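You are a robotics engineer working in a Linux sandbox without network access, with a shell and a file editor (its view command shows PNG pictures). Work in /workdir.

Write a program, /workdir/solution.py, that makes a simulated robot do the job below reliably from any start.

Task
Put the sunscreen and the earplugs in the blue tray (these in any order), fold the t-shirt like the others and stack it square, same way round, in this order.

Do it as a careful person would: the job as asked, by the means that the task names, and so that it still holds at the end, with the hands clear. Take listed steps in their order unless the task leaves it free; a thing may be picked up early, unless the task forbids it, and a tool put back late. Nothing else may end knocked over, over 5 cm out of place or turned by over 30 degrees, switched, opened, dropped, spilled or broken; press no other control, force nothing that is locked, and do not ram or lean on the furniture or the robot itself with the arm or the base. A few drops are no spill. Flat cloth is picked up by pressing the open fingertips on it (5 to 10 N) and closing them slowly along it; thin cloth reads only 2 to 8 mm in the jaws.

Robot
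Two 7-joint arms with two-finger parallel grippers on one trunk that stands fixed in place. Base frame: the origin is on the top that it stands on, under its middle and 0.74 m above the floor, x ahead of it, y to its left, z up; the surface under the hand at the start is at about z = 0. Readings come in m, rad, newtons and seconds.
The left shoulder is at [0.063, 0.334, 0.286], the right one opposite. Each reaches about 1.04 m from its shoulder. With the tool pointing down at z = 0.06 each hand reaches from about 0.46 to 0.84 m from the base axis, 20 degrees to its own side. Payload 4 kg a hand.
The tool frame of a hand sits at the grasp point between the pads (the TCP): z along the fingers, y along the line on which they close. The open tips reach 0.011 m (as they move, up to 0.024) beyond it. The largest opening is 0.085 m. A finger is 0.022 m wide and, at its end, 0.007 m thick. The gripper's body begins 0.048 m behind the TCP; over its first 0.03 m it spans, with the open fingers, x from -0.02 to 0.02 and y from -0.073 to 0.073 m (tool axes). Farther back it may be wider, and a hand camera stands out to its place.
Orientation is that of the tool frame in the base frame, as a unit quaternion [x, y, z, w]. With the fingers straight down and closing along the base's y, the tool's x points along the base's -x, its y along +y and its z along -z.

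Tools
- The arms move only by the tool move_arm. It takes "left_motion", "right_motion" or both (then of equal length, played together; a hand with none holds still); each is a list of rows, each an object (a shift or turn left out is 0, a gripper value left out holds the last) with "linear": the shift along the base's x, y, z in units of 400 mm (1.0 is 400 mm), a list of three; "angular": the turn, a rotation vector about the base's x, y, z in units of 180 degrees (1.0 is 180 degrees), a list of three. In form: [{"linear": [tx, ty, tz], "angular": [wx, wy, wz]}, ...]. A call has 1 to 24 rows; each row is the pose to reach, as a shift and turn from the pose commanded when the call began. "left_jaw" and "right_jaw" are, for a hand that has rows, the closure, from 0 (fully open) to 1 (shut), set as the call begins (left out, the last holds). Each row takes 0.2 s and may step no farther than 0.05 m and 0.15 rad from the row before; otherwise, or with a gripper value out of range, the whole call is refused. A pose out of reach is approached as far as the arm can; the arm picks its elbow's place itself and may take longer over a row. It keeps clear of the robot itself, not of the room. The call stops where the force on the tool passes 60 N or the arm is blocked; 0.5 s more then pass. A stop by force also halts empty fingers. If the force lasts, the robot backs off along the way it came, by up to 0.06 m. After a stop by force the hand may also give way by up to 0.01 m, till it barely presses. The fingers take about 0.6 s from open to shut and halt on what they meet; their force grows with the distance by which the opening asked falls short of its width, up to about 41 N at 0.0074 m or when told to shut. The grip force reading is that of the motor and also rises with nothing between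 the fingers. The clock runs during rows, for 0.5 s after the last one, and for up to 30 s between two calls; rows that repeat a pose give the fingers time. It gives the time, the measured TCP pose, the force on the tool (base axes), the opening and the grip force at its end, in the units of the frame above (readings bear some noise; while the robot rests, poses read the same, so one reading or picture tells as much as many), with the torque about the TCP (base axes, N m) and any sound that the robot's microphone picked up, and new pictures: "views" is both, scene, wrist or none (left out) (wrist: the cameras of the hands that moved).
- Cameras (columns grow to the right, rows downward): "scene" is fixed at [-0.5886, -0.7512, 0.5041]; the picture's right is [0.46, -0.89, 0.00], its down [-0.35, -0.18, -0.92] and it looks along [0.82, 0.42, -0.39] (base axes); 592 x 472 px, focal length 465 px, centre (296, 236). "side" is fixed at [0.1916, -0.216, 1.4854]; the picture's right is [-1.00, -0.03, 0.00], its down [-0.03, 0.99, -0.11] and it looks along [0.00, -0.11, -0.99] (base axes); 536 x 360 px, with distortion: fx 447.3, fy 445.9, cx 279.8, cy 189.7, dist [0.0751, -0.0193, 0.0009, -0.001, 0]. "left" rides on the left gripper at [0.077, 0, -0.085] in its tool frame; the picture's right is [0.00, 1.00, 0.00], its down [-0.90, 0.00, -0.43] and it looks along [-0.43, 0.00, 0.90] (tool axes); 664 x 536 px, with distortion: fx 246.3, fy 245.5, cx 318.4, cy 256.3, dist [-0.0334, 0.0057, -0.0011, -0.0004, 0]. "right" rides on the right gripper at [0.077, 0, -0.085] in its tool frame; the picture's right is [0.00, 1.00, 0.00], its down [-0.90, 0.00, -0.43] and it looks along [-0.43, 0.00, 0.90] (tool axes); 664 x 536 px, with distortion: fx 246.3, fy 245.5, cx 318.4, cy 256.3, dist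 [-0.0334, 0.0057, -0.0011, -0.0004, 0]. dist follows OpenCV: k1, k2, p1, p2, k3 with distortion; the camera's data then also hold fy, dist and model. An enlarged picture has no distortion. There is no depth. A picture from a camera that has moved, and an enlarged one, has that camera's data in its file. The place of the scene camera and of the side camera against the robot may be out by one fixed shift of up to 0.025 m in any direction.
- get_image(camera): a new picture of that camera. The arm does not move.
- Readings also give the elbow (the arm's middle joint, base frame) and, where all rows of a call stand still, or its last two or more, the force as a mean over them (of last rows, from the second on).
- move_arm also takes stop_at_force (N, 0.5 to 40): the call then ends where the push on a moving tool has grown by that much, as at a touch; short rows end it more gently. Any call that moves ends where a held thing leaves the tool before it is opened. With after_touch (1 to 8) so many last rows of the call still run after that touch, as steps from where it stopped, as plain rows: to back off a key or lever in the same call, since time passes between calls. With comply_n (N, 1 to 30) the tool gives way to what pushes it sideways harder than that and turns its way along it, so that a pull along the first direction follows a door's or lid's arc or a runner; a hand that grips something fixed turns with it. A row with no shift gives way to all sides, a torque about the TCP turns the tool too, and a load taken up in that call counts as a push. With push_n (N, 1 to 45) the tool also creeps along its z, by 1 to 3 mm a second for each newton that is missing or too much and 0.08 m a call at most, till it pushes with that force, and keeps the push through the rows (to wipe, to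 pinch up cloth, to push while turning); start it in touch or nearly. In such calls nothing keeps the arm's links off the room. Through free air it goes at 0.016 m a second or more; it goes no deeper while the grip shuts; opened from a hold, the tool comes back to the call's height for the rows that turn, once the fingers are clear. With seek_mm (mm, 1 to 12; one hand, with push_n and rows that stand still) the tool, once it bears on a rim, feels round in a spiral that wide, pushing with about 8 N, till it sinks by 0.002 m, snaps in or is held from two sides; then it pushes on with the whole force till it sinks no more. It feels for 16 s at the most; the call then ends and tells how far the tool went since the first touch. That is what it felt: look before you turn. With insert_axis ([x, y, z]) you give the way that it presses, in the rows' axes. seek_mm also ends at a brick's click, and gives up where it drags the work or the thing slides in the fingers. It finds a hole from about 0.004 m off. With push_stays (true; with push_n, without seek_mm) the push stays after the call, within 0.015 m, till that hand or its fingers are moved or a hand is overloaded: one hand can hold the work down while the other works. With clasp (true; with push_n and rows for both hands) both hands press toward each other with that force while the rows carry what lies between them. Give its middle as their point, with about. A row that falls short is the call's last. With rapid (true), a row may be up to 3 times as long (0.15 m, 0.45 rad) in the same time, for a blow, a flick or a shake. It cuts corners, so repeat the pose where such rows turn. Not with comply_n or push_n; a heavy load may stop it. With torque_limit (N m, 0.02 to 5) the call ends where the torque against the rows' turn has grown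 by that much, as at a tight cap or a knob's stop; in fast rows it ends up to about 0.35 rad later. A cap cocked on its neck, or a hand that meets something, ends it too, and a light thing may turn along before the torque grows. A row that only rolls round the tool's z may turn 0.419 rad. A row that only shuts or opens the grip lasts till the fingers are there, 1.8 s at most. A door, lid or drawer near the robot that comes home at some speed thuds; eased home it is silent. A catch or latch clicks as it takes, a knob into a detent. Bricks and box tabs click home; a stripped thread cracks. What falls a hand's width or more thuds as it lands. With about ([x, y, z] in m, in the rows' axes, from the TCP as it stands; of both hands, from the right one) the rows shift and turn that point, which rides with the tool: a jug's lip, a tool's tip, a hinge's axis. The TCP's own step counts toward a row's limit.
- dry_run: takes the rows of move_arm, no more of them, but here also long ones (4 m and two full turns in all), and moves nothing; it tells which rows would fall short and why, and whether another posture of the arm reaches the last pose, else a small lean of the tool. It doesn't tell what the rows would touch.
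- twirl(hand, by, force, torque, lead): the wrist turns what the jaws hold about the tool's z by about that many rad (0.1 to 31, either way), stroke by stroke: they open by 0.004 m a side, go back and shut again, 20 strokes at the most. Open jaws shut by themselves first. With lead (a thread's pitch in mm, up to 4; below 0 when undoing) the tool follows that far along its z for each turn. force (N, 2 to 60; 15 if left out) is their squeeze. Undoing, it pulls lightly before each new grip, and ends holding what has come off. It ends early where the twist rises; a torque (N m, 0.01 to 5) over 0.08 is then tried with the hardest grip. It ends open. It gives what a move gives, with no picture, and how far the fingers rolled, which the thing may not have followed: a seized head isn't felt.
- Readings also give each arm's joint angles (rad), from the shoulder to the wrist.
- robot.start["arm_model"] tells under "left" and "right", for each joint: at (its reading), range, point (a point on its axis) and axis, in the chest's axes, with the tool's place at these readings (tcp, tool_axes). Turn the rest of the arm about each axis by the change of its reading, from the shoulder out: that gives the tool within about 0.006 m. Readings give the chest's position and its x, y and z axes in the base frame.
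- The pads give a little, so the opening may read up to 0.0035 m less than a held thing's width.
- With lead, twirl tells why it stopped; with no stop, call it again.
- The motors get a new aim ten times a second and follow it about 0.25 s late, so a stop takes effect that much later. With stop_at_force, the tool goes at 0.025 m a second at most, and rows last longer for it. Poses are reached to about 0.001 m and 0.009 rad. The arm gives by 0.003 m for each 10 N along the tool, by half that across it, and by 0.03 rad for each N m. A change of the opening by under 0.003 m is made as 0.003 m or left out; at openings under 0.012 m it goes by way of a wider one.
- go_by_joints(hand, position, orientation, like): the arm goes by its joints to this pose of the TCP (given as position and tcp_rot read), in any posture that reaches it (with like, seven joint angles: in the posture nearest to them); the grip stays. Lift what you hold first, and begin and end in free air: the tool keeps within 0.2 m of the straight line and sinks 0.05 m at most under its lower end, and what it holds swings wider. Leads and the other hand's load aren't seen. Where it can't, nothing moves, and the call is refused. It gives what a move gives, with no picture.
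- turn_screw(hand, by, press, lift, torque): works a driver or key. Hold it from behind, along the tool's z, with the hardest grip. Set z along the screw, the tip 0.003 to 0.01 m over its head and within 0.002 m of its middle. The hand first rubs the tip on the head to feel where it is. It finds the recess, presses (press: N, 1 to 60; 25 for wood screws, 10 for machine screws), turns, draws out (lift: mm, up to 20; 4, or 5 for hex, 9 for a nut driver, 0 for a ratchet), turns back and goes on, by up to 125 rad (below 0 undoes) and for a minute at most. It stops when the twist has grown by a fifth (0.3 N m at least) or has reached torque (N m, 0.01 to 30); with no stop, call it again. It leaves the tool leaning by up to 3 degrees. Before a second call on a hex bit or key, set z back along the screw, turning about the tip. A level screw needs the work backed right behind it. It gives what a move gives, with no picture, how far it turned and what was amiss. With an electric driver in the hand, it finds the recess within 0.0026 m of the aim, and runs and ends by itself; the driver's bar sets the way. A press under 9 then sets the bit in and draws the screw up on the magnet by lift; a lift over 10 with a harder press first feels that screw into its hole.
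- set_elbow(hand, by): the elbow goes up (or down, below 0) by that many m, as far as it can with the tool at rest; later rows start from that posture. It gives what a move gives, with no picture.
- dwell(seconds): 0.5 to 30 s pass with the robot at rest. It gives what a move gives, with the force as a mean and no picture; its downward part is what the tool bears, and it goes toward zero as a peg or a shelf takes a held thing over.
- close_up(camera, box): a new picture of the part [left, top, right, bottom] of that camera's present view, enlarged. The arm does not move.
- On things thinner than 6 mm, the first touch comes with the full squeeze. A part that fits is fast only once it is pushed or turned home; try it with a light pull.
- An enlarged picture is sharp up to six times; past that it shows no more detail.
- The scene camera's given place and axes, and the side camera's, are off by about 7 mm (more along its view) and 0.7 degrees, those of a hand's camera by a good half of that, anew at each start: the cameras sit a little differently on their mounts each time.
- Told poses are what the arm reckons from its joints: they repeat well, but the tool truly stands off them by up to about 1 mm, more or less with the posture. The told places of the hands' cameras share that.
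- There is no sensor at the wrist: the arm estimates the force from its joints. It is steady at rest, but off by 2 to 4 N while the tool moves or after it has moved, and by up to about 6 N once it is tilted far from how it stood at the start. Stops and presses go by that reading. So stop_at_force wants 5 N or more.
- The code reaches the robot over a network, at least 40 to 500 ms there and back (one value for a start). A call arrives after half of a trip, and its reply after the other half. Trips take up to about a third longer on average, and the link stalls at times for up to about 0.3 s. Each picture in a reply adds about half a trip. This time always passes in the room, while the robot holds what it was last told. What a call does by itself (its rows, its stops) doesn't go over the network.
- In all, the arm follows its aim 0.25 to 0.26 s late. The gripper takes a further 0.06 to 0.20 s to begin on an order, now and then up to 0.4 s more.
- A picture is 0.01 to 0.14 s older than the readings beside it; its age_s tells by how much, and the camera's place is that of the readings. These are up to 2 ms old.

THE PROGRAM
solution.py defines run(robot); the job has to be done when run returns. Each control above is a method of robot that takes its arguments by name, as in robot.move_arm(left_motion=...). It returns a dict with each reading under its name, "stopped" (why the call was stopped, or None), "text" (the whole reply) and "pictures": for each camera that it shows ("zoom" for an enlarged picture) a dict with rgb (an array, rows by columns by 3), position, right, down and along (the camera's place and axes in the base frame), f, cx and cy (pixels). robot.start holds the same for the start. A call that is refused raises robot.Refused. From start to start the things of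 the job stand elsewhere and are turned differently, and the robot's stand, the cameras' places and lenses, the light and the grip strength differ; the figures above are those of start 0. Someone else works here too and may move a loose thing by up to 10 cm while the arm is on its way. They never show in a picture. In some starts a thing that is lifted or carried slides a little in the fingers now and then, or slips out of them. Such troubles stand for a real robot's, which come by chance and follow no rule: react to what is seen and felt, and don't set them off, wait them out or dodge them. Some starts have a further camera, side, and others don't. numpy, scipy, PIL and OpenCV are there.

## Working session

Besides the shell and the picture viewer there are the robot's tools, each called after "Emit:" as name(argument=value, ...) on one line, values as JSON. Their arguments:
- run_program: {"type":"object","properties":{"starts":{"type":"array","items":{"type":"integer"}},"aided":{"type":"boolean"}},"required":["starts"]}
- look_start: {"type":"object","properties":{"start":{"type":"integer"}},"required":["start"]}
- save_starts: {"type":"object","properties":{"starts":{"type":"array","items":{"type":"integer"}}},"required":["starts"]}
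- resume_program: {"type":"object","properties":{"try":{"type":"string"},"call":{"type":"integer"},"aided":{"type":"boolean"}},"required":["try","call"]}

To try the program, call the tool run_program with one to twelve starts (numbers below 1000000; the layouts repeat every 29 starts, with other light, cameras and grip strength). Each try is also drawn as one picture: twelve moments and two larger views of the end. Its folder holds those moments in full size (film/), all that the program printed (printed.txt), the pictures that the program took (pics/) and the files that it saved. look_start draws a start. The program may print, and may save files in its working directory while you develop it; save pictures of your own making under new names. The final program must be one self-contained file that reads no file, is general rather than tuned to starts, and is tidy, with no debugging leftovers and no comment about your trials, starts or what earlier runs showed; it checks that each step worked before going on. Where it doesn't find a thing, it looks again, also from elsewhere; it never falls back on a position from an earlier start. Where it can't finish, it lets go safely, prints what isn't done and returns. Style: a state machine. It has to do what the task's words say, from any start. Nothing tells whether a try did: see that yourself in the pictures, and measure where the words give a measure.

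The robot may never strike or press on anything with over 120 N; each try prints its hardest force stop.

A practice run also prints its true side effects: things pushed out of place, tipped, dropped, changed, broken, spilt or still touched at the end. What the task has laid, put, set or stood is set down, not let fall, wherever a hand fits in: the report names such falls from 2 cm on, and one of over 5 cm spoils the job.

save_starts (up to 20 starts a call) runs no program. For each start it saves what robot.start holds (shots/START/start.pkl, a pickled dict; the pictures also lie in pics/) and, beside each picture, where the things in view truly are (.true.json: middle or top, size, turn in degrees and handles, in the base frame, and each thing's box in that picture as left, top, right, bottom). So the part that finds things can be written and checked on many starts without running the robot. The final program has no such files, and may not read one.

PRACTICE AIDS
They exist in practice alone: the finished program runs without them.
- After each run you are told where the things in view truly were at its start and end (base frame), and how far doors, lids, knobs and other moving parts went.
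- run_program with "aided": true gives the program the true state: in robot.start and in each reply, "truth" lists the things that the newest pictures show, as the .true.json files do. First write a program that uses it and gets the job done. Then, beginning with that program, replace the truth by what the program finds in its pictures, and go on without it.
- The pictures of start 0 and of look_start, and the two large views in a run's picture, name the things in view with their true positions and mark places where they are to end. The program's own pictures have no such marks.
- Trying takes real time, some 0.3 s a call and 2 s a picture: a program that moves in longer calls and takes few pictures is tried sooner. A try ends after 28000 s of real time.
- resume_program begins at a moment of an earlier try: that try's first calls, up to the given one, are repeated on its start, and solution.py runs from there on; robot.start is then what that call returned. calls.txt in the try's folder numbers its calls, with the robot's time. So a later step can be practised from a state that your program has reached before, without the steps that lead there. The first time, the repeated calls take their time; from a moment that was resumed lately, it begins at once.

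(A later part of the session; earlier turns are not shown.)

```bash
cd /workdir/dev; cat src/d_job.py
```

```text
# ---------------------------------------------------------------- the job

# Places to look from, for the left hand and the right one: x, y, z, yaw.
TOUR = [((0.45, 0.62, 0.42, 180), (0.45, -0.58, 0.42, 180)),
        ((0.45, 0.22, 0.42, 180), (0.45, -0.18, 0.42, 180)),
        ((0.27, 0.15, 0.32, 125), (0.27, -0.15, 0.32, 235)),
        ((0.36, 0.40, 0.38, 230), (0.27, -0.58, 0.34, 150))]
SECOND_TOUR = [((0.30, 0.68, 0.36, 215), (0.25, -0.80, 0.36, 130)),
               ((0.55, 0.45, 0.38, 180), (0.55, -0.62, 0.38, 180)),
               ((0.55, 0.10, 0.38, 160), (0.45, -0.35, 0.30, 180)),
               ((0.25, 0.04, 0.30, 165), (0.33, -0.45, 0.30, 205))]
PARKED = {'left': (vec(0.40, 0.66, 0.35), down(200)), 'right': (vec(0.25, -0.78, 0.35), down(130))}
LOOK = 0.42
TRAY_SPOTS = {'sunscreen': (-0.055, -0.02), 'earplugs': (0.055, 0.0)}

# The shirt's right fold line: how far from the hem's corner, how far from the middle, how long between the hands.
FOLD_FROM_HEM_CORNER, FOLD_FROM_MIDDLE, FOLD_LINE = 0.106, 0.133, 0.636
# Laying the hanging shirt in a zigzag: how far the hands are short of where they let go, and their height.
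ZIGZAG_OUT = ((0.035, 0.513), (0.035, 0.513), (0.035, 0.493), (0.157, 0.381), (0.284, 0.294))
ZIGZAG_BACK = ((0.203, 0.233), (0.09, 0.12), (0.0, 0.03))
# The cross fold: how far from the collar, how far apart the hands take it, and how much they stretch it.
CROSS_FOLD, SPAN, STRETCH = 0.381, 0.162, 0.014
# Pinches that are tilted inward by this many degrees keep the hanging sides from unrolling.
CURL = {'left': 16, 'right': 28}
# The largest y of the pile at which both hands reach over it.
BOTH_HANDS_REACH = 0.51
NEAT = 0.025
DEV = dict(items=1)  #D


class Job:
    """A state machine: each state is a method that returns the next one."""

    def __init__(self, robot):
        self.rig = Rig(robot)
        self.tries = Counter()
        self.holding = set()
        self.items = dict.fromkeys(TRAY_SPOTS)
        self.mounts = self.tray = self.cloth = self.pile = self.pile_home = self.pattern = self.strip = None
        self.shirt_step = self.fold_sides
        self.flaw = 'the t-shirt is not folded and stacked'

    def count(self, step, most):
        self.tries[step] += 1
        if self.tries[step] > most:
            raise Hopeless('%s did not work in %d tries' % (step, most))

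    # ------------------------------------------------------------ looking

    def settle(self, stage):
        """Bring the hands to a stage with the elbows up and the wrists unwound."""
        waiting = list(stage)
        for hand in waiting * 2:
            if hand in waiting and self.rig.swing(hand, stage[hand]):
                waiting.remove(hand)
        for hand in waiting:
            self.rig.go({hand: stage[hand]})

    def view(self, hand):
        return View(hand, self.rig.picture(hand), self.mounts[hand] if self.mounts else np.zeros(6))

    def look(self, settle=False, **places):
        """Pictures from straight above these places."""
        stage = {hand: reach(hand, level(place, LOOK) - X * 0.03, 180) for hand, place in places.items()}
        if settle:
            self.settle(stage)
        self.rig.go(stage, opening=dict.fromkeys(stage, FULL_OPENING))
        return [self.view(hand) for hand in stage]

    def tour(self, stops):
        stages = [{hand: reach(hand, vec(*s[:3]), s[3]) for hand, s in zip(HANDS, pair)} for pair in stops]
        self.settle(stages[0])
        views = []
        for stage in stages:
            self.rig.go(stage, opening=dict.fromkeys(HANDS, FULL_OPENING))
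            views += [self.view(hand) for hand in HANDS]
        return views

    def unstowed(self):
        return [name for name, item in self.items.items()
                if item is None or self.tray is None or self.tray.room(item.centre) < item.kind.radius - 0.005]

    def survey(self):
        """Find everything on the table and choose the next step."""
        views = []
        for stops, least in ((TOUR, 0.6), (SECOND_TOUR, 0.42)):
            views += self.tour(stops)
            self.mounts = self.mounts or calibrate(views)
            self.tray, self.pile = find_tray(views), self.pile or find_pile(views)
            sunscreen = find_item(SUNSCREEN, views, least)
            self.items = {'sunscreen': sunscreen, 'earplugs': find_item(EARPLUGS, views, least, sunscreen)}
            missing = [name for name, thing in dict(self.items, tray=self.tray, pile=self.pile).items() if thing is None]
            if not missing:
                self.cloth = loose_cloth(views, self.pile)[::20]
                note(self.tray, self.pile, self.items)  #D
                variants(self, globals())  #D
                if not DEV['items']: return self.shirt_step  #D
                return self.stow if self.unstowed() else self.shirt_step
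        raise Trouble('not found: ' + ', '.join(missing))

    # ------------------------------------------------------------ the things for the tray

    def hover_to_stow(self, item):
        """Bring a hand over the item; gives the hand, its approach, its carry and its way into the tray."""
        rig, wish = self.rig, self.tray.point(*TRAY_SPOTS[item.kind.name])
        others = [other.capsule() for other in self.items.values() if other is not item]
        for hand in ('right', 'left'):
            self.settle({OTHER[hand]: PARKED[OTHER[hand]]})
            obstacles = TRUNK + COLUMNS + others + rig.links(OTHER[hand])
            for _, grip, joints in grasps(hand, item, obstacles + self.tray.rim())[:10]:
                spots = places(hand, item, grip[-1], self.tray, wish, obstacles)
                descent = [{hand: pose} for pose in grip[1:]]
                if not (spots and rig.swing(hand, grip[0], joints) and rig.can_reach(*descent)):
                    continue
                for _, turn, place, _ in spots[:30:3]:
                    for carry in carries(hand, item, grip[-1], place[-1], turn, obstacles, self.tray, self.cloth)[:2]:
                        if rig.can_reach(*descent, *carry, {hand: place[-1]}, {hand: place[1]}):
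                            return hand, grip, carry, place
        raise Trouble('no way to bring the %s to the tray' % item.kind.name)

    def still_there(self, hand, item):
        views = [self.view(hand)]
        found = refined(rated(replace(item), views), views)
        note('still', round(found.score, 2), found.centre - item.centre)  #D
        return found.score > 0.3 and norm(found.centre - item.centre) < 0.012

    def stow(self):
        rig, name = self.rig, self.unstowed()[0]
        self.count('stowing the ' + name, 6)
        item = self.items[name]
        hand, (hover, short, grip), carry, (above, beside, place) = self.hover_to_stow(item)
        arrived = (rig.move({hand: short}) and self.still_there(hand, item)
                   and rig.move({hand: ((short[0] + grip[0]) / 2, grip[1])}, stop_at_force=10) and self.still_there(hand, item)
                   and rig.move({hand: grip}, stop_at_force=10) and self.still_there(hand, item))
        if arrived:
            rig.stay([hand], opening={hand: 0.0})
        if not arrived or abs(rig.opening(hand) - 2 * item.kind.radius) > 0.012:
            print('missed', name, arrived, rig.opening(hand))  #D
            rig.stay([hand], opening={hand: FULL_OPENING})
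            rig.move({hand: short}, {hand: hover}, step=0.03)
            return self.survey
        self.holding = {hand}
        held, poses = rig.opening(hand), [stage[hand] for stage in carry]
        for k in range(0, len(poses), 4):
            # Jaws that have closed further hold the thing higher up, so it hangs lower.
            least = grip[0][2] + item.slack() + 0.035 if rig.opening(hand) < held - 0.003 else 0
            rig.go(*[{hand: (level(point, max(point[2], least)), rot)} for point, rot in poses[k:k + 4]], step=0.04)
        rig.go({hand: (place[0] + Z * item.slack(), place[1])}, step=0.025)
        self.set_down(hand, place[0][2] - 0.008)
        rig.move({hand: beside}, {hand: above}, step=0.03)
        return self.survey

    def set_down(self, hand, lowest):
        """Lower what the hand holds till it rests, and loosen the fingers."""
        rig = self.rig
        point, rot = rig.pose(hand)
        for force in (6, 10):
            rig.move({hand: (level(point, lowest), rot)}, stop_at_force=force)
            if rig.pose(hand)[0][2] < lowest + 0.016:
                break
        rig.stay([hand], opening={hand: rig.opening(hand) + 0.018})
        self.holding.discard(hand)

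    # ------------------------------------------------------------ folding

    def pinch(self, hand, point, hold, opening, force):
        """Press the open fingertips on the cloth at the point and close them, till they have a good hold."""
        rig = self.rig
        for more in (0, 1, 2):
            rig.go({hand: reach(hand, point + Z * 0.1, *hold)}, opening={hand: opening + 0.006 * more})
            rig.go({hand: reach(hand, point + Z * 0.031, *hold)})
            push = force + 1.5 * more + float(np.clip(rig.push(hand), 0, 5))
            for _ in range(4):
                height = rig.pose(hand)[0][2]
                rig.stay([hand], 4, push_n=push)
                if height - rig.pose(hand)[0][2] < 0.0008:
                    break
            self.holding.add(hand)
            rig.stay([hand], push_n=push, opening={hand: 0.0})
            print('pinch', hand, round(push, 1), round(rig.opening(hand) * 1000, 1))  #D
            if rig.opening(hand) > 0.0028:
                return
            rig.stay([hand], opening={hand: opening})
        raise Trouble('the fingers caught no cloth')

    def carry_cloth(self, *stages, **options):
        self.rig.go(*stages, shortfalls=10, **options)
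        if min(self.rig.opening(hand) for hand in self.holding) < 0.001:
            raise Trouble('the cloth slipped out of the fingers')

    def let_go(self):
        print('held', [round(self.rig.opening(hand) * 1000, 1) for hand in HANDS])  #D
        self.rig.stay(HANDS, opening=dict.fromkeys(HANDS, 0.053))
        self.holding.clear()
        self.rig.go(self.rig.shifted(HANDS, Z * 0.1), step=0.04, shortfalls=3)

    def spread_shirt(self):
        middle, views = self.cloth[:, 1].mean() if len(self.cloth) else 0.0, []
        for x, left, right in ((0.33, 0.2, -0.12), (0.53, 0.15, -0.2), (0.42, 0.28, -0.05), (0.42, 0.05, -0.28)):
            views += self.look(not views, left=vec(x, middle + left), right=vec(x, middle + right))
            shirt = find_shirt(views, self.pile) if len(views) > 2 else None
            if shirt:
                return shirt
        raise Hopeless('the t-shirt does not lie spread out')

    def fold_sides(self):
        """Lift the shirt by its right fold line and lay it in a zigzag, so that both sides end up under it."""
        self.count('folding the sides', 3)
        rig, shirt = self.rig, self.spread_shirt()
        hem = shirt.inside_edge(shirt.corner + FOLD_FROM_HEM_CORNER * shirt.across, shirt.hemward, 0.027)
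        shoulder = shirt.inside_edge(shirt.collar - FOLD_FROM_MIDDLE * shirt.across, -shirt.hemward, 0.026)
        note('hem', hem, 'shoulder', shoulder)  #D
        way = 1 if hem[1] > -0.28 else -1
        hem_hand, shoulder_hand = HANDS[::way]
        yaw = azimuth(shirt.hemward) + 180
        holds = {hem_hand: level_pinch(hem_hand, hem, yaw, 0.6),
                 shoulder_hand: level_pinch(shoulder_hand, shoulder, yaw + 10, 0.6)}
        note(holds)  #D

        self.settle({hem_hand: PARKED[hem_hand]})
        rig.go({shoulder_hand: reach(shoulder_hand, shoulder + Z * 0.2, *holds[shoulder_hand])})
        self.pinch(shoulder_hand, shoulder, holds[shoulder_hand], 0.052, 6)
        if way < 0:
            shoulder = shoulder + vec(0.02, 0.06, 0)
            holds[shoulder_hand] = holds[shoulder_hand][0], 20 * heading(-130)
            self.carry_cloth({shoulder_hand: reach(shoulder_hand, shoulder + Z * 0.07, *holds[shoulder_hand])}, step=0.03)
        rig.go({hem_hand: reach(hem_hand, hem + Z * 0.24, *holds[hem_hand])})
        self.pinch(hem_hand, hem, holds[hem_hand], 0.052, 5)

        if way > 0:
            release = vec(0.605, self.tray.centre[1] + self.tray.width / 2 + 0.365, 0)
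        else:
            release = vec(0.32, min(p[1] for p, _, _ in self.pile.rim()) - 0.375, 0)
        direction = azimuth(hem - shoulder)

        def line(middle, length, turned, lean=0.0):
            turn = (90 * way - direction) * turned
            ends = {hem_hand: 1, shoulder_hand: -1}
            return {hand: reach(hand, middle + ends[hand] * heading(direction + turn) * length / 2,
                                holds[hand][0] + turn, holds[hand][1] * (1 - turned) + lean * X) for hand in HANDS}

        def zigzag(points):
            return [line(release + vec(-way * short, 0, z), FOLD_LINE, 1, np.interp(z, (0.3, 0.5), (0, 25)))
                    for short, z in points]

        start, gap, hang = (hem + shoulder) / 2, norm(hem - shoulder), release - X * way * ZIGZAG_OUT[0][0]
        self.carry_cloth(line(start + Z * 0.12, gap + 0.03, 0), line((start + hang) / 2 + Z * 0.35, gap + 0.08, 0.3),
                         line(0.2 * start + 0.8 * hang + Z * 0.52, 0.56, 0.62, 15), line(hang + Z * 0.54, 0.62, 1, 25))
        self.carry_cloth(*zigzag(ZIGZAG_OUT), step=0.03)
        self.carry_cloth(*zigzag(ZIGZAG_BACK), step=0.025)
        self.let_go()
        self.strip = Strip(release - way * vec(0.135, 0.35, 0), way * Y, 0.69, 0.27)
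        self.shirt_step = self.check_strip
        return self.check_strip

    def measure_strip(self, settle):
        middle, views = self.strip.collar + self.strip.hemward * 0.35, []
        for shift in (0 * X, -0.08 * X, 0.05 * X):
            views += self.look(settle, left=middle + shift + Y * 0.2, right=middle + shift - Y * 0.2)
            strip = find_strip(views, self.pile, self.strip.hemward)
            if strip:
                return strip
        raise Hopeless('the t-shirt does not lie in a strip')

    def check_strip(self):
        self.strip = self.measure_strip(False)
        print('strip', np.round([self.strip.length, self.strip.width], 3))  #D
        if not (0.62 < self.strip.length < 0.76 and 0.22 < self.strip.width < 0.34):
            raise Hopeless('the sides of the t-shirt are not folded in')
        self.shirt_step = self.fetch_pile
        return self.fetch_pile

    # ------------------------------------------------------------ stacking

    def over_pile(self):
        """The height of the cloth on the pile, and a picture from straight above it."""
        views = [view for across in (-0.1, 0.1, 0.0) for view in self.look(left=self.pile.point(0, across))]
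        return cloth_level(views, GRID[::3, ::3][self.pile.room(GRID[::3, ::3]) > 0.02]), views[-1]

    def locate_pile(self):
        for shift in (0.0, 0.1, -0.1):
            guess = replace(self.pile, centre=self.pile.point(0, shift))
            found = track(self.look(left=guess.centre)[0], self.pattern, guess)
            if found:
                note('located', np.round(found.centre - self.pile.centre, 3), round(found.yaw - self.pile.yaw, 1))  #D
                return found
        raise Trouble('the pile is not where it should be')

    def pile_astray(self):
        return self.pile_home is not None and norm(self.pile.centre - self.pile_home.centre) > 0.03

    def push_pile(self, centre, yaw):
        """Slide the pile there with the left hand's two open fingers against its side."""
        rig, pile = self.rig, self.pile
        shift, turn = level(centre - pile.centre), wrap(yaw - pile.yaw)
        along, across = about_z(-pile.yaw - turn / 2).apply(shift)[:2]
        side = -np.sign(across)
        contact = side * pile.width / 2 * np.clip(along / across, -0.6, 0.6)

        def stage(k, back, z):
            moved = replace(pile, centre=pile.centre + shift * k, yaw=pile.yaw + turn * k)
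            at = moved.point(contact, side * (pile.width / 2 + 0.0065 + back), z)
            return {'left': reach('left', at, moved.yaw + 180 + 90 * side, -side * 22 * heading(moved.yaw + 90))}

        rig.go(stage(0, 0.06, 0.25), stage(0, 0.04, 0.06), opening={'left': FULL_OPENING})
        rig.go(stage(0, 0.03, 0.0215), stop_at_force=15)
        rig.go(*[stage(k, 0, 0.0215) for k in (0, 0.5, 1)], step=0.012)
        self.pile = replace(pile, centre=centre, yaw=yaw)
        rig.go(stage(1, 0.035, 0.025), stage(1, 0.07, 0.2))

    def fetch_pile(self):
        """Measure the pile, and slide it nearer if the right hand can't reach it."""
        self.count('reaching the pile', 6)
        if self.pile_home is None:
            top, view = self.over_pile()
            self.pile = self.pile_home = folded_at([view], self.pile, top) or self.pile
            self.pattern = pattern_on(view, self.pile, 0.012)
            note('pile', self.pile)  #D
        else:
            self.pile = self.locate_pile()
        if self.pile.centre[1] < BOTH_HANDS_REACH + 0.025:
            return self.stack
        self.push_pile(vec(np.clip(self.pile.centre[0], 0.40, 0.43), BOTH_HANDS_REACH, 0), 0.0)
        return self.fetch_pile

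    def stack(self):
        """Lift the strip by its middle, so that it hangs double, and lay it on the pile collar first."""
        self.count('stacking', 3)
        rig, pile, strip = self.rig, self.pile, self.measure_strip(True)
        # Sliding the pile may rumple the hem, so the earlier measure is the better one unless the strip has moved.
        if norm(strip.collar - self.strip.collar) < 0.02 and strip.hemward @ self.strip.hemward > 0.998:
            strip = self.strip
        middle = strip.collar + strip.hemward * CROSS_FOLD
        far, near = HANDS[::-1] if strip.hemward[1] > 0 else HANDS
        outward = SIDE[far] * np.cross(Z, strip.hemward)
        yaw, turn = azimuth(outward) + 180, wrap(pile.yaw - azimuth(strip.hemward))
        points = {far: middle + outward * SPAN / 2, near: middle - outward * SPAN / 2}
        holds = {far: level_pinch(far, points[far], yaw, 2.0), near: (yaw, 10 * outward)}
        note('middle', middle, yaw, holds[far], turn)  #D

        def line(centre, turned):
            stage = {}
            for hand, side in ((far, 1), (near, -1)):
                first_yaw, way = holds[hand][0], side * about_z(turn * turned).apply(outward)
                point = centre + way * (SPAN + STRETCH) / 2
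                now = max(first_yaw + (yaw + turn - first_yaw) * turned, azimuth(point - SHOULDER[hand]) + 25)
                stage[hand] = reach(hand, point, now, -np.interp(turned, (0, 1), (12, CURL[hand])) * way)
            return stage

        self.settle({near: PARKED[near]})
        rig.go({far: reach(far, points[far] + Z * 0.2, *holds[far])})
        self.pinch(far, points[far], holds[far], 0.06, 8)
        self.carry_cloth({far: reach(far, points[far] + Z * 0.04, holds[far][0], -12 * outward)}, turn=0.1)
        rig.go({near: line(middle + Z * 0.24 - outward * 0.07, 0)[near]})
        self.pinch(near, points[near], holds[near], 0.06, 8)

        end, ahead = pile.point(pile.length / 2 - 0.012, 0, pile.top), heading(pile.yaw)
        start, high = end - ahead * (CROSS_FOLD - 0.003), pile.top + 0.42
        self.carry_cloth(line(middle + Z * 0.15, 0), line(middle + Z * high, 0), step=0.04)
        self.carry_cloth(*[line(level(middle + (start - middle) * k, high), turned)
                           for k, turned in ((0.3, 0.4), (0.65, 0.8), (1, 1))], step=0.03, turn=0.1)
        self.carry_cloth(line(start + Z * 0.394, 1), line(start + Z * 0.379, 1),
                         *[line(end - ahead * short + Z * z, 1) for short, z in ((0.19, 0.194), (0.06, 0.074), (0, 0.038))],
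                         step=0.03)
        self.shirt_step = self.check_stack
        self.let_go()
        rig.move({**rig.shifted(['left'], vec(-0.05, 0.1, 0.1)), **rig.shifted(['right'], vec(-0.08, -0.15, 0.1))})
        return self.check_stack

    def check_stack(self):
        """Compare the new top of the pile with the old one."""
        pile = self.pile
        self.settle({'right': reach('right', vec(0.45, -0.35, LOOK), 180), 'left': reach('left', level(pile.centre, LOOK), 180)})
        top, view = self.over_pile()
        shirt, outline = track(view, self.pattern, replace(pile, top=top)), folded_at([view], pile, (top + pile.top) / 2)
        keep(self, view, top)  #D
        print('stack', shirt and (np.round(pile.local(shirt.centre), 3), round(shirt.yaw - pile.yaw, 1)), outline and np.round([*pile.local(outline.centre), outline.length, outline.width, top], 3))  #D
        if top < pile.top + 0.01 or shirt is None or outline is None:
            self.flaw = 'the t-shirt does not lie on the pile like the others'
        elif (max(*np.abs(pile.local(shirt.centre)), outline.length - pile.length, outline.width - pile.width) > NEAT
              or abs(shirt.yaw - pile.yaw) > 7):
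            self.flaw = 'the t-shirt is not square with the pile'
        else:
            self.flaw = None
        self.pile = replace(pile, top=top)
        self.pattern = pattern_on(view, self.pile, 0.012)
        self.shirt_step = self.return_pile
        return self.return_pile

    def return_pile(self):
        self.count('putting the pile back', 6)
        self.pile = self.locate_pile()
        if self.pile_astray():
            self.push_pile(self.pile_home.centre, self.pile_home.yaw)
            return self.return_pile
        self.shirt_step = None
        if self.tries['putting the pile back'] > 1: keep(self, None, 0.06)  #D
        return None if not DEV['items'] else self.survey  #D
        return self.survey

    # ------------------------------------------------------------ when something goes wrong

    def free_hands(self):
        """Set down whatever is held and raise the hands."""
        rig = self.rig
        rig.wait(0.8)
        for hand in sorted(self.holding):
            if rig.opening(hand) > 0.001:
                self.set_down(hand, 0.03 if rig.opening(hand) > 0.02 else 0.06)
        self.holding.clear()
        rig.stay(HANDS, opening={hand: max(rig.opening(hand), 0.05) for hand in HANDS})
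        for hand in HANDS:
            point, rot = rig.pose(hand)
            back = point - 0.06 * rot.apply(Z)
            if point[2] < HOVER:
                rig.move({hand: (back, rot)}, {hand: (level(back, max(back[2], HOVER)), rot)}, step=0.03)

    def recover(self, why):
        print('Trouble: %s.' % why)
        note('TROUBLE', why)  #D
        self.tries['recovering'] += 1
        try:
            self.free_hands()
        except self.rig.robot.Refused as refusal:
            print('Trouble: %s.' % refusal)
        if self.tries['recovering'] > 8:
            return None
        if not isinstance(why, Hopeless):
            return self.survey
        if self.pile_astray() and self.shirt_step != self.return_pile:
            self.shirt_step = self.return_pile
            return self.survey
        return None

    def report(self):
        undone = ['%s not in the tray' % name for name in self.unstowed()]
        undone += [self.flaw] if self.flaw else []
        undone += ['the pile is not back in its place'] if self.pile_astray() else []
        print('Not done: %s.' % '; '.join(undone) if undone else 'Done.')


def run(robot):
    job = Job(robot)
    state = job.survey
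    while state:
        note('STATE', state.__name__)  #D
        try:
            state = state()
        except (Trouble, robot.Refused) as why:
            state = job.recover(why)
    job.report()
```

```bash
cd /workdir/dev; cat src/b_see.py
```

```text
# ---------------------------------------------------------------- the things

@dataclass
class Kind:
    """A round thing: parts are (colour, from, to, radius at from, radius at to) along its axis."""
    name: str
    radius: float
    length: float
    parts: tuple


SUNSCREEN = Kind('sunscreen', 0.021, 0.112, (('white', 0, 0.016, 0.02, 0.02), ('label', 0.016, 0.066, 0.02, 0.02),
                                             ('white', 0.066, 0.088, 0.02, 0.018), ('cap', 0.092, 0.112, 0.0125, 0.0125)))
EARPLUGS = Kind('earplugs', 0.0255, 0.046, (('yellow', 0, 0.046, 0.021, 0.025),))


@dataclass
class Item:
    kind: Kind
    centre: np.ndarray
    axis: np.ndarray
    score: float = 0.0

    def stands(self):
        return self.axis[2] > 0.5

    def height(self):
        """Of its centre over what it rests on."""
        return self.kind.length / 2 if self.stands() else self.kind.radius

    def capsule(self):
        half = self.axis * (self.kind.length - self.kind.radius) / 2
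        return self.centre - half, self.centre + half, self.kind.radius + 0.003

    def grip_point(self):
        return self.centre + Z * max(self.height() - 0.038, 0.009)

    def slack(self):
        """How far it can slide down in the fingers and still be held."""
        return self.centre[2] + self.height() - self.grip_point()[2] + 0.02


@dataclass
class Box:
    """A level box on the table; yaw is the azimuth of its length."""
    centre: np.ndarray
    yaw: float
    length: float
    width: float
    top: float

    def point(self, along, across, z=0.0):
        return level(self.centre, z) + heading(self.yaw) * along + heading(self.yaw + 90) * across

    def local(self, points):
        return (points[..., :2] - self.centre[:2]) @ np.c_[heading(self.yaw)[:2], heading(self.yaw + 90)[:2]]

    def room(self, points):
        """How far inside the outline the points lie."""
        return (vec(self.length, self.width) / 2 - np.abs(self.local(points))).min(-1)

    def rim(self):
        corners = [self.point(a * self.length / 2, b * self.width / 2, self.top - 0.003)
                   for a, b in ((1, 1), (1, -1), (-1, -1), (-1, 1))]
        return [(a, b, 0.005) for a, b in zip(corners, corners[1:] + corners[:1])]


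# ---------------------------------------------------------------- seeing

CELL = 0.002
GRID = np.stack(np.meshgrid(np.arange(-0.12, 0.78, CELL), np.arange(-1.05, 1.1, CELL), [0.0], indexing='ij'), -1)[:, :, 0]


def closed(mask, size):
    return cv2.morphologyEx(mask.astype(np.uint8), cv2.MORPH_CLOSE, np.ones((size, size), np.uint8)) > 0


class View:
    """A picture from a hand's camera, taken with the fingers open; mount corrects the camera's told pose."""

    def __init__(self, hand, picture, mount):
        self.hand, self.rgb = hand, np.ascontiguousarray(picture['rgb'])
        self.told = vec(*picture['position']), np.array([picture[k] for k in ('right', 'down', 'along')], float)
        self.focal = vec(picture['f'], picture.get('fy') or picture['f'])
        self.middle = vec(picture['cx'], picture['cy'])
        self.dist = np.zeros(5) if picture.get('dist') is None else vec(*picture['dist'])
        self.place(mount)
        rows, columns = np.indices(self.rgb.shape[:2])
        grasp_point = self.project(self.told[0] + vec(0, 0.0327, 0.11) @ self.told[1])
        x, y = np.abs(columns - grasp_point[0]) / self.focal[0], (rows - grasp_point[1]) / self.focal[1]
        self.free = (y < 0.72 * np.maximum(x - 0.46, 0) - 0.13) | ((x < 0.33) & (y < 0.38))
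        self.burnt = (self.rgb[..., 0] > 245) & (self.rgb[..., 1] > 225)
        hue, saturation, value = cv2.split(cv2.cvtColor(self.rgb.astype(np.float32) / 255, cv2.COLOR_RGB2HSV))
        warm = (hue < 70) & (value > 0.18)
        blue = (hue > 200) & (hue < 240) & (saturation > 0.33) & (value > 0.24)
        _, spots, stats, _ = cv2.connectedComponentsWithStats(blue.astype(np.uint8))
        self.masks = {'orange': ((hue < 33) | (hue > 350)) & (saturation > 0.46) & (value > 0.13),
                      'yellow': closed(warm & ((hue > 37) & (saturation > 0.6) | (hue > 48) & (saturation > 0.4)), 5),
                      'label': closed(warm & ((hue > 33) & (saturation > 0.52) | (hue > 44) & (saturation > 0.28)), 7),
                      'white': (saturation < 0.33) & (value > 0.22),
                      'blue': blue,
                      'cap': blue & (stats[spots, cv2.CC_STAT_AREA] < 2000)}

    def place(self, mount):
        position, axes = self.told
        self.position, self.axes = position + mount[:3] @ axes, Rot.from_rotvec(mount[3:]).as_matrix() @ axes

    def project(self, points):
        local = (points - self.position) @ self.axes.T
        x, y = np.moveaxis(local[..., :2] / np.maximum(local[..., 2:], 1e-3), -1, 0)
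        k1, k2, p1, p2, k3 = self.dist
        r2 = x * x + y * y
        gain = 1 + r2 * (k1 + r2 * (k2 + r2 * k3))
        bent = np.stack([x * gain + 2 * p1 * x * y + p2 * (r2 + 2 * x * x),
                         y * gain + p1 * (r2 + 2 * y * y) + 2 * p2 * x * y], -1)
        return np.where((r2 < 4)[..., None], bent * self.focal + self.middle, -1000).astype(np.float32)

    def on_plane(self, pixels, z):
        """Where the rays through the pixels meet the level z."""
        ideal = (np.asarray(pixels, float).reshape(-1, 1, 2) - self.middle) / self.focal
        rays = np.c_[cv2.undistortPoints(ideal, np.eye(3), self.dist)[:, 0], np.ones(len(ideal))] @ self.axes
        return self.position + rays * ((z - self.position[2]) / np.minimum(rays[:, 2:], -1e-3))

    def sample(self, image, points):
        return cv2.remap(image.astype(np.float32), self.project(points), None, cv2.INTER_LINEAR)

    def steepness(self, points):
        """The sine of the angle at which the camera sees the points; 0 where it doesn't."""
        rays = self.position - points
        return rays[..., 2] / np.linalg.norm(rays, axis=-1) * (self.sample(self.free, points) > 0.99)


def top_map(views, colour, z):
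    """Where the level z shows this colour, each cell taken from the view that sees it most steeply."""
    points = GRID + Z * z
    steepness = np.array([view.steepness(points) for view in views])
    shown = np.array([view.sample(view.masks[colour], points) > 0.5 for view in views])
    return np.take_along_axis(shown, steepness.argmax(0)[None], 0)[0] & (steepness.max(0) > 0.45)


def patches(mask, least_area):
    """The connected patches of a top map, largest first, as arrays of points."""
    _, labels, stats, _ = cv2.connectedComponentsWithStats(mask.astype(np.uint8), connectivity=4)
    areas = stats[1:, cv2.CC_STAT_AREA] * CELL ** 2
    return [GRID[labels == i + 1] for i in np.argsort(-areas) if areas[i] >= least_area]


def table_marks(view):
    """The fine pattern of the bare table from above, and where it can be used."""
    grey = view.sample(cv2.cvtColor(view.rgb, cv2.COLOR_RGB2GRAY), GRID)
    bare = (view.sample(view.masks['white'], GRID) > 0.9) & (view.steepness(GRID) > 0.65)
    pattern = cv2.GaussianBlur(grey, None, 1.0) - cv2.GaussianBlur(grey, None, 3.5)
    return pattern, cv2.erode(bare.astype(np.uint8), np.ones((23, 23), np.uint8))


def match_marks(first, second, half=9, search=9):
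    """Pairs of grid places at which two views show the same mark."""
    usable = first[1] & second[1]
    usable[:half + search + 1] = usable[-half - search - 1:] = 0
    usable[:, :half + search + 1] = usable[:, -half - search - 1:] = 0
    corners = cv2.goodFeaturesToTrack(first[0], 40, 0.01, 12, mask=usable, blockSize=7)
    pairs = []
    for column, row in [] if corners is None else corners[:, 0].astype(int):
        patch, window = (image[row - r:row + r + 1, column - r:column + r + 1]
                         for image, r in ((first[0], half), (second[0], half + search)))
        fit = cv2.matchTemplate(window, patch, cv2.TM_CCOEFF_NORMED)
        i, j = np.unravel_index(fit.argmax(), fit.shape)
        if fit[i, j] > 0.75 and 0 < min(i, j) and max(i, j) < 2 * search:
            peak = [(a - c) / (2 * (a - 2 * b + c) - 1e-9) for a, b, c in (fit[i - 1:i + 2, j], fit[i, j - 1:j + 2])]
            pairs.append((GRID[row, column], GRID[row, column] + CELL * vec(i - search + peak[0], j - search + peak[1], 0)))
    return np.array(pairs).reshape(-1, 2, 3)


def calibrate(views):
    """How each camera sits on its mount, from the marks on the table that several views show."""
    marks, ties = [table_marks(view) for view in views], []
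    for (i, a), (j, b) in itertools.combinations(enumerate(views), 2):
        pairs = match_marks(marks[i], marks[j])
        if len(pairs):
            ties.append((a, a.project(pairs[:, 0]), b, b.project(pairs[:, 1])))
    spread = np.tile([0.004] * 3 + [0.007] * 3, 2)

    def misfit(guess):
        for view in views:
            view.place((guess * spread).reshape(2, 6)[HANDS.index(view.hand)])
        gaps = [(a.on_plane(u, 0) - b.on_plane(v, 0))[:, :2].ravel() / 0.001 for a, u, b, v in ties]
        return np.concatenate(gaps + [guess])

    guess = np.zeros(12)
    for scale in (4.0, 1.5):
        guess = least_squares(misfit, guess, loss='cauchy', f_scale=scale, diff_step=1e-3).x
    rest = misfit(guess)  #D
    note('calibrate', len(rest) // 2, np.round(np.percentile(np.abs(rest), [50, 80]), 2), np.round(guess, 1))  #D
    misfit(guess)
    return dict(zip(HANDS, (guess * spread).reshape(2, 6)))


def silhouettes(view, item):
    """The picture's window round the item and, in it, where each of its colours should show; None if out of view."""
    first = unit(np.cross(item.axis, X if item.stands() else Z))
    angles = np.arange(12)[:, None] * np.pi / 6
    ring = np.cos(angles) * first + np.sin(angles) * np.cross(item.axis, first)
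    foot = item.centre - item.axis * item.kind.length / 2
    parts = sorted(item.kind.parts, key=lambda part: -norm(foot + item.axis * (part[1] + part[2]) / 2 - view.position))
    outlines = view.project(np.array([np.r_[foot + item.axis * a + ring * ra, foot + item.axis * b + ring * rb]
                                      for _, a, b, ra, rb in parts]))
    low, high = outlines.min((0, 1)), outlines.max((0, 1))
    if (low < 0).any() or (high > view.rgb.shape[1::-1]).any():
        return None
    margin = 0.25 * (high - low).min() + 2
    low, high = np.maximum(low - margin, 0).astype(int), (high + margin).astype(int)
    window = np.s_[low[1]:high[1], low[0]:high[0]]
    drawn, colours = np.zeros(view.free[window].shape, np.uint8), sorted({part[0] for part in parts})
    for part, outline in zip(parts, outlines):
        hull = np.round((cv2.convexHull(outline) - low) * 8).astype(np.int32)
        cv2.fillConvexPoly(drawn, hull, colours.index(part[0]) + 1, shift=3)
    return window, {colour: (drawn == k + 1) & view.free[window] for k, colour in enumerate(colours)}


def rated(item, views):
    """The item, scored from 0 to 1 by how well each of its colours suits the views, burnt-out pixels aside."""
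    counts = {part[0]: vec(8, 30) for part in item.kind.parts}
    for view in views:
        window, shapes = silhouettes(view, item) or (None, {})
        for colour, shape in shapes.items():
            stray = view.masks[colour][window] & view.free[window] & (colour != 'white')
            agreed = shape & view.masks['blue' if colour == 'cap' else colour][window]
            counts[colour] += agreed.sum(), (agreed | stray | shape & ~view.burnt[window]).sum()
    item.score = float(np.prod([a / b for a, b in counts.values()]) ** (1 / len(counts)))
    return item


def guesses(kind, view):
    """The item laid over each spot of its colours in the picture, standing and lying."""
    for colour, a, b, _, _ in kind.parts:
        if colour == 'white':
            continue
        _, _, stats, centres = cv2.connectedComponentsWithStats((view.masks[colour] & view.free).astype(np.uint8))
        for pixel in centres[1:][stats[1:, cv2.CC_STAT_AREA] > 30]:
            for axis in [Z] + [heading(turn) for turn in range(0, 360, 20 if kind.length > 0.08 else 60)]:
                item = Item(kind, np.zeros(3), axis)
                offset = axis * (a + b - kind.length) / 2
                item.centre = view.on_plane(pixel, item.height() + offset[2])[0] - offset
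                if GRID[0, 0, 0] < item.centre[0] < GRID[-1, 0, 0] and abs(item.centre[1]) < GRID[0, -1, 1]:
                    yield item


def refined(item, views):
    for step in (0.004, 0.002, 0.001):
        moves = [(s * step * d, 0) for s in (1, -1) for d in (X, Y, Z)[:2 + (len(views) > 1)]]
        moves += [] if item.stands() else [(0, 1500 * step), (0, -1500 * step)]
        for _ in range(8):
            near = [Item(item.kind, item.centre + shift, about_z(turn).apply(item.axis)) for shift, turn in moves]
            better = max((rated(each, views) for each in near if -0.001 < each.centre[2] - each.height() < 0.04),
                         key=lambda each: each.score)
            if better.score <= item.score + 0.002:
                break
            item = better
    return item


def find_item(kind, views, least, beside=None):
    """The pose of the item that suits the views best, away from the one beside; None if none scores the least."""
    found = [rated(item, views) for view in views for item in guesses(kind, view)
             if beside is None or clearance(np.r_[item.centre, 0][None], [beside.capsule()]) > 0.012]
    found.sort(key=lambda item: -item.score)
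    best = [refined(item, views) for stands in (True, False) for item in [i for i in found if i.stands() == stands][:2]]
    note('item', kind.name, [(np.round(i.centre, 3).tolist(), i.stands() or round(azimuth(i.axis)), round(i.score, 2)) for i in best])  #D
    return max((item for item in best if item.score > least), key=lambda item: item.score + 0.04 * item.stands(), default=None)


def box_round(points, top, toward):
    """The least rectangle round the points; its length runs about along toward."""
    centre, size, angle = cv2.minAreaRect(points[:, :2].astype(np.float32))
    quarter = max(range(4), key=lambda k: heading(angle + 90 * k) @ toward)
    return Box(level(centre), wrap(angle + 90 * quarter), size[quarter % 2] + CELL, size[1 - quarter % 2] + CELL, top)


def find_tray(views):
    """What is blue both at the table's level and at the rim's."""
    for points in patches(closed(top_map(views, 'blue', 0.0) & top_map(views, 'blue', 0.038), 9), 0.018):
        tray = box_round(points, 0.04, X)
        if tray.width > tray.length:
            tray = box_round(points, 0.04, Y)
        if 0.19 < tray.length < 0.26 and 0.14 < tray.width < 0.21:
            return tray
    return None


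def corners_of(points, tolerance):
    """The sides of the points' convex outline, as pairs of corners."""
    hull = cv2.approxPolyDP(cv2.convexHull(points[:, :2].astype(np.float32)), tolerance, True)[:, 0]
    return [(level(a), level(b)) for a, b in zip(hull, np.roll(hull, 1, axis=0))]


def find_collar(points, toward):
    """Midway between the collar's tips, at the end of the cloth that lies toward this side; None if they don't show."""
    found = []
    for a, b in corners_of(points, 0.0025):
        along, middle = unit(b - a), (a + b) / 2
        if 0.11 < norm(b - a) < 0.19 and abs(along @ toward) < 0.3 and middle @ toward > (points @ toward).max() - 0.03:
            offsets = points - middle
            if np.linalg.norm(offsets[np.abs(offsets @ along) < 0.03], axis=1).min() > 0.005:
                found.append(middle)
    return min(found, key=lambda middle: abs(np.cross(toward, middle - points.mean(0))[2]), default=None)


def cloth_level(views, points):
    """The height at which the views agree on the pattern of the cloth at these points."""
    def discord(z):
        raised = points[None] + Z * z
        seen = np.array([view.steepness(raised)[0] > 0.6 for view in views])
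        shown = np.array([view.sample(view.masks['orange'], raised)[0] for view in views])
        mean = (shown * seen).sum(0) / np.maximum(seen.sum(0), 1)
        return ((shown - mean) ** 2 * seen).sum() / max(np.maximum(seen.sum(0) - 1, 0).sum(), 1)
    return min(np.arange(0.006, 0.12, 0.002), key=discord)


def find_pile(views):
    """The folded shirts: a box whose length runs from the collar to the fold."""
    for points in patches(top_map(views, 'orange', 0.03), 0.04):
        rough = box_round(points, 0.03, X)
        if 0.3 < rough.length < 0.45 and 0.22 < rough.width < 0.35:
            top = cloth_level(views, GRID[::3, ::3][rough.room(GRID[::3, ::3]) > 0.012])
            return folded_at(views, rough, top)
    return None


def folded_at(views, rough, top):
    """The outline of the folded cloth that lies about at rough, at this height."""
    near = [p for p in patches(top_map(views, 'orange', top), 0.0002) if rough.room(p.mean(0)) > -0.01]
    return box_round(np.concatenate(near), top, heading(rough.yaw)) if near else None


def pattern_on(view, box, margin):
    """Where the box's top and a margin round it show orange; the rows follow its length."""
    counts = [round((size / 2 + margin) / CELL) for size in (box.length, box.width)]
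    along, across = (np.arange(-n, n + 1) * CELL for n in counts)
    return view.sample(view.masks['orange'], box.point(along[:, None, None], across[None, :, None], box.top))


def track(view, pattern, expected):
    """The box near the one expected whose top shows the pattern; None if there is none."""
    fits = []
    for yaw in expected.yaw + np.arange(-25, 25.1, 0.5):
        guess = replace(expected, yaw=yaw)
        misfit = cv2.matchTemplate(pattern_on(view, guess, 0.12), pattern, cv2.TM_SQDIFF) / pattern.size
        shift = vec(*np.unravel_index(misfit.argmin(), misfit.shape)) - (vec(*misfit.shape) - 1) / 2
        fits.append((misfit.min(), replace(guess, centre=guess.point(*shift * CELL))))
    misfit, box = min(fits, key=lambda fit: fit[0])
    note('track', round(float(misfit), 3), np.round(box.centre, 3), round(box.yaw, 1))  #D
    return box if misfit < 0.25 else None


def loose_cloth(views, pile):
    """The orange points of the largest piece of cloth beside the pile."""
    orange = top_map(views, 'orange', 0.002) & (pile.room(GRID) < -0.025)
    _, pieces = cv2.connectedComponents(closed(orange, 45).astype(np.uint8))
    largest = np.bincount(pieces[orange], minlength=1).argmax()
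    return np.concatenate(patches(orange & (pieces == largest), 0.0015) + [np.empty((0, 3))])


@dataclass
class Shirt:
    """A spread shirt: its right hem corner, the middle of its collar's tips, its own axes and all its points."""
    corner: np.ndarray
    collar: np.ndarray
    across: np.ndarray
    hemward: np.ndarray
    points: np.ndarray

    def inside_edge(self, station, outward, inset):
        """The point at inset from the cloth's edge that lies outward of the station."""
        offsets = self.points - station
        return station + outward * ((offsets[np.abs(offsets @ self.across) < 0.008] @ outward).max() - inset)


def find_shirt(views, pile):
    """The shirt as it lies with its hem away from the robot; None if it doesn't show so."""
    points = loose_cloth(views, pile)
    if len(points) * CELL ** 2 < 0.1:
        return None
    ends = max(corners_of(points, 0.025), key=lambda e: abs(e[0][1] - e[1][1]) + 2 * min(e[0][0], e[1][0]))
    right, left = sorted(ends, key=lambda p: p[1])
    across = unit(left - right)
    hemward = np.cross(across, Z)
    corner = points[np.argmax(points @ (hemward - across) - 9 * ((points - right) @ hemward < -0.03))]
    collar = find_collar(points, -hemward)
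    if collar is None or not 0.38 < norm(left - right) < 0.58:
        return None
    return Shirt(corner, collar, across, hemward, points)


@dataclass
class Strip:
    """The shirt with its sides folded under: where its middle line meets the collar's tips, its way and size."""
    collar: np.ndarray
    hemward: np.ndarray
    length: float
    width: float


def find_strip(views, pile, hemward):
    """The strip as it lies with its hem about this way; None if the cloth is no strip."""
    points = loose_cloth(views, pile)
    if len(points) * CELL ** 2 < 0.06:
        return None
    box = box_round(points, 0.0, hemward)
    along, across = box.local(points).T
    slices = [(s, across[np.abs(along - s) < 0.005]) for s in np.arange(-0.5, 0.5, 0.01)]
    slices = np.array([(s, (cut.min() + cut.max()) / 2, np.ptp(cut)) for s, cut in slices if len(cut) > 100])
    if len(slices) < 25 or box.width > 0.38:
        return None
    width = np.percentile(slices[:, 2], 75)
    stations, middles, _ = slices[slices[:, 2] > 0.88 * width].T
    weights = [1 / np.sqrt((np.abs(stations - s) < 0.1).sum()) for s in stations]
    slope, offset = np.polyfit(stations, middles, 1, w=weights) if np.ptp(stations) > 0.3 else (0.0, 0.0)
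    tips = find_collar(points, -heading(box.yaw))
    note('strip', box, 'edges', round(slope, 3), round(offset, 3), 'tips', None if tips is None else box.local(tips))  #D
    note('slices', [(round(a * 100), round(b * 1000), round(c * 1000)) for a, b, c in slices[slices[:, 2] > 0.88 * width].tolist()])  #D
    start = -box.length / 2 if tips is None else box.local(tips)[0]
    return Strip(box.point(start, offset + slope * start), heading(box.yaw + np.degrees(slope)), box.length / 2 - start, width)
```

```bash
cd /workdir/dev; ls ../runs | sed 's/_s.*//' | sort | uniq -c | tail -8; python tz.py 021; cat tz.py; diff src_021/d_job.py src/d_job.py | head -60
```

```text
     12 016
     12 017
     12 018
     12 019
     12 020
     12 021
     12 022
     12 024
021
A                s610  shL  155 z 45 shR -124 z 50 | fold  140 -126 x 178 166 | neck -174    9 | top 77 open 0.30 r8.4 l8.4
A                s611  shL  159 z 32 shR -136 z 46 | fold  138 -133 x 177 158 | neck -164   18 | top 88 open 0.30 r7.5 l7.5
A                s612  shL  158 z 40 shR -142 z 50 | fold  139 -126 x 174 170 | neck -175   -2 | top 77 open 0.31 r7.2 l8.0
A                s613  shL  161 z 37 shR -139 z 39 | fold  130 -139 x 170 155 | neck -180    5 | top 81 open 0.31 r7.5 l7.5
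A                s622  shL  140 z 39 shR -145 z 45 | fold  149 -111 x 179 169 | neck -171   -8 | top 81 open 0.29 r7.2 l6.0
A                s624  shL  162 z 31 shR -153 z 32 | fold  134 -119 x 186 176 | neck -169    5 | top 83 open 0.31 r8.1 l7.5
B                s609  shL  146 z 45 shR -144 z 45 | fold  134 -129 x 179 181 | neck -168  -14 | top 78 open 0.29 l7.7 r6.7
B                s616  shL  154 z 40 shR -143 z 50 | fold  139 -124 x 172 182 | neck -163  -12 | top 83 open 0.29 l7.7 r8.1
B                s625  shL  133 z 44 shR -158 z 31 | fold  132 -141 x 177 182 | neck -172   -1 | top 78 open 0.31 l6.6 r6.3
B                s626  shL  132 z 55 shR -154 z 32 | fold  133 -118 x 171 184 | neck -161  -25 | top 81 open 0.29 l6.9 r6.4
B                s634  shL  144 z 43 shR -149 z 44 | fold  136 -130 x 168 177 | neck -169    1 | top 83 open 0.29 l6.5 r8.0
B                s635  shL  157 z 30 shR -137 z 51 | fold  127 -136 x 182 172 | neck -168  -10 | top 82 open 0.30 l7.6 r6.7
import pickle,glob,re,sys,numpy as np,os
# per stack: lateral place and height of the two shoulder corners and fold corners, neck
for run in sys.argv[1:]:
  rows=[]
  for f in sorted(glob.glob(f'/workdir/runs/{run}_*/stack'+os.environ.get('K','1')+'.pkl')):
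    D=pickle.load(open(f,'rb')); T=D['truth']
    if not T: continue
    T=T.get('things',T) if isinstance(T,dict) else T
    s=[t for t in T if t['name']=='orange t-shirt'][0]; P=[t for t in T if t['name'].startswith('folded') and t['centre'][2]>0.02]
    c,y=(np.array(P[0]['centre']),P[0]['yaw']-90) if P else (D['pile'][0]-[0.004,0,0],D['pile'][1])
    a=np.radians(y); R=np.array([[np.cos(a),-np.sin(a)],[np.sin(a),np.cos(a)]])
    L=lambda p:np.round(np.c_[(np.atleast_2d(p)[:,:2]-c[:2])@R,np.atleast_2d(p)[:,2]]*1000).astype(int)
    C=L(np.array(s['corners'])); q=lambda sx,sy:C[np.argmax(C[:,0]*sx+C[:,1]*sy)]
    t=open(f.rsplit('/',1)[0]+'/printed.txt').read(); sp=re.findall(r"'tag': '([^']*)'",t)
    ty='B' if D['all']['blue tray']['centre'][1]<-0.55 else 'A'
    pin=re.findall(r'pinch (\w)\w+ [\d.]+ ([\d.]+)',t)[-2:]; n=L(np.array(s['neck']))[0]
    l,r,fl,fr=q(-1,1),q(-1,-1),q(1,1),q(1,-1)
    rows.append(f"{ty} {sp[0] if sp else '':14s} s{f.split('/')[-2][9:]:4s} shL {l[1]:4d} z{l[2]:3d} shR {r[1]:4d} z{r[2]:3d} | fold {fl[1]:4d} {fr[1]:4d} x {fl[0]} {fr[0]} | neck {n[0]:4d} {n[1]:4d} | top {s['top_z']*1000:.0f} open {s['lies_open']:.2f} "+' '.join(a+b for a,b in pin))
  print(run); print('\n'.join(sorted(rows)))
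21,22c21,22
< ZIGZAG_OUT = ((0.043, 0.518), (0.043, 0.518), (0.043, 0.498), (0.163, 0.388), (0.288, 0.303))
< ZIGZAG_BACK = ((0.206, 0.241), (0.091, 0.126), (0.0, 0.033))
---
> ZIGZAG_OUT = ((0.035, 0.513), (0.035, 0.513), (0.035, 0.493), (0.157, 0.381), (0.284, 0.294))
> ZIGZAG_BACK = ((0.203, 0.233), (0.09, 0.12), (0.0, 0.03))
88c88
<         for stops in (TOUR, SECOND_TOUR):
---
>         for stops, least in ((TOUR, 0.6), (SECOND_TOUR, 0.42)):
92,93c92,93
<             sunscreen = find_item(SUNSCREEN, views)
<             self.items = {'sunscreen': sunscreen, 'earplugs': find_item(EARPLUGS, views, sunscreen)}
---
>             sunscreen = find_item(SUNSCREEN, views, least)
>             self.items = {'sunscreen': sunscreen, 'earplugs': find_item(EARPLUGS, views, least, sunscreen)}
145,146c145,150
<         rig.go(*carry, step=0.04)
<         rig.go({hand: (place[0] + Z * 0.025, place[1])}, step=0.025)
---
>         held, poses = rig.opening(hand), [stage[hand] for stage in carry]
>         for k in range(0, len(poses), 4):
>             # Jaws that have closed further hold the thing higher up, so it hangs lower.
>             least = grip[0][2] + item.slack() + 0.035 if rig.opening(hand) < held - 0.003 else 0
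>             rig.go(*[{hand: (level(point, max(point[2], least)), rot)} for point, rot in poses[k:k + 4]], step=0.04)
>         rig.go({hand: (place[0] + Z * item.slack(), place[1])}, step=0.025)
154c158
<         point, rot = rig.aim[hand]
---
>         point, rot = rig.pose(hand)
356c360
<         start, high = end - ahead * (CROSS_FOLD - 0.003), pile.top + 0.425
---
>         start, high = end - ahead * (CROSS_FOLD - 0.003), pile.top + 0.42
360,361c364,365
<         self.carry_cloth(line(start + Z * 0.40, 1), line(start + Z * 0.385, 1),
<                          *[line(end - ahead * short + Z * z, 1) for short, z in ((0.19, 0.2), (0.06, 0.08), (0, 0.041))],
---
>         self.carry_cloth(line(start + Z * 0.394, 1), line(start + Z * 0.379, 1),
>                          *[line(end - ahead * short + Z * z, 1) for short, z in ((0.19, 0.194), (0.06, 0.074), (0, 0.038))],
404c408
<         rig.take(rig.robot.dwell(seconds=0.8), HANDS)
---
>         rig.wait(0.8)
411c415
<             point, rot = rig.aim[hand]
---
>             point, rot = rig.pose(hand)
```

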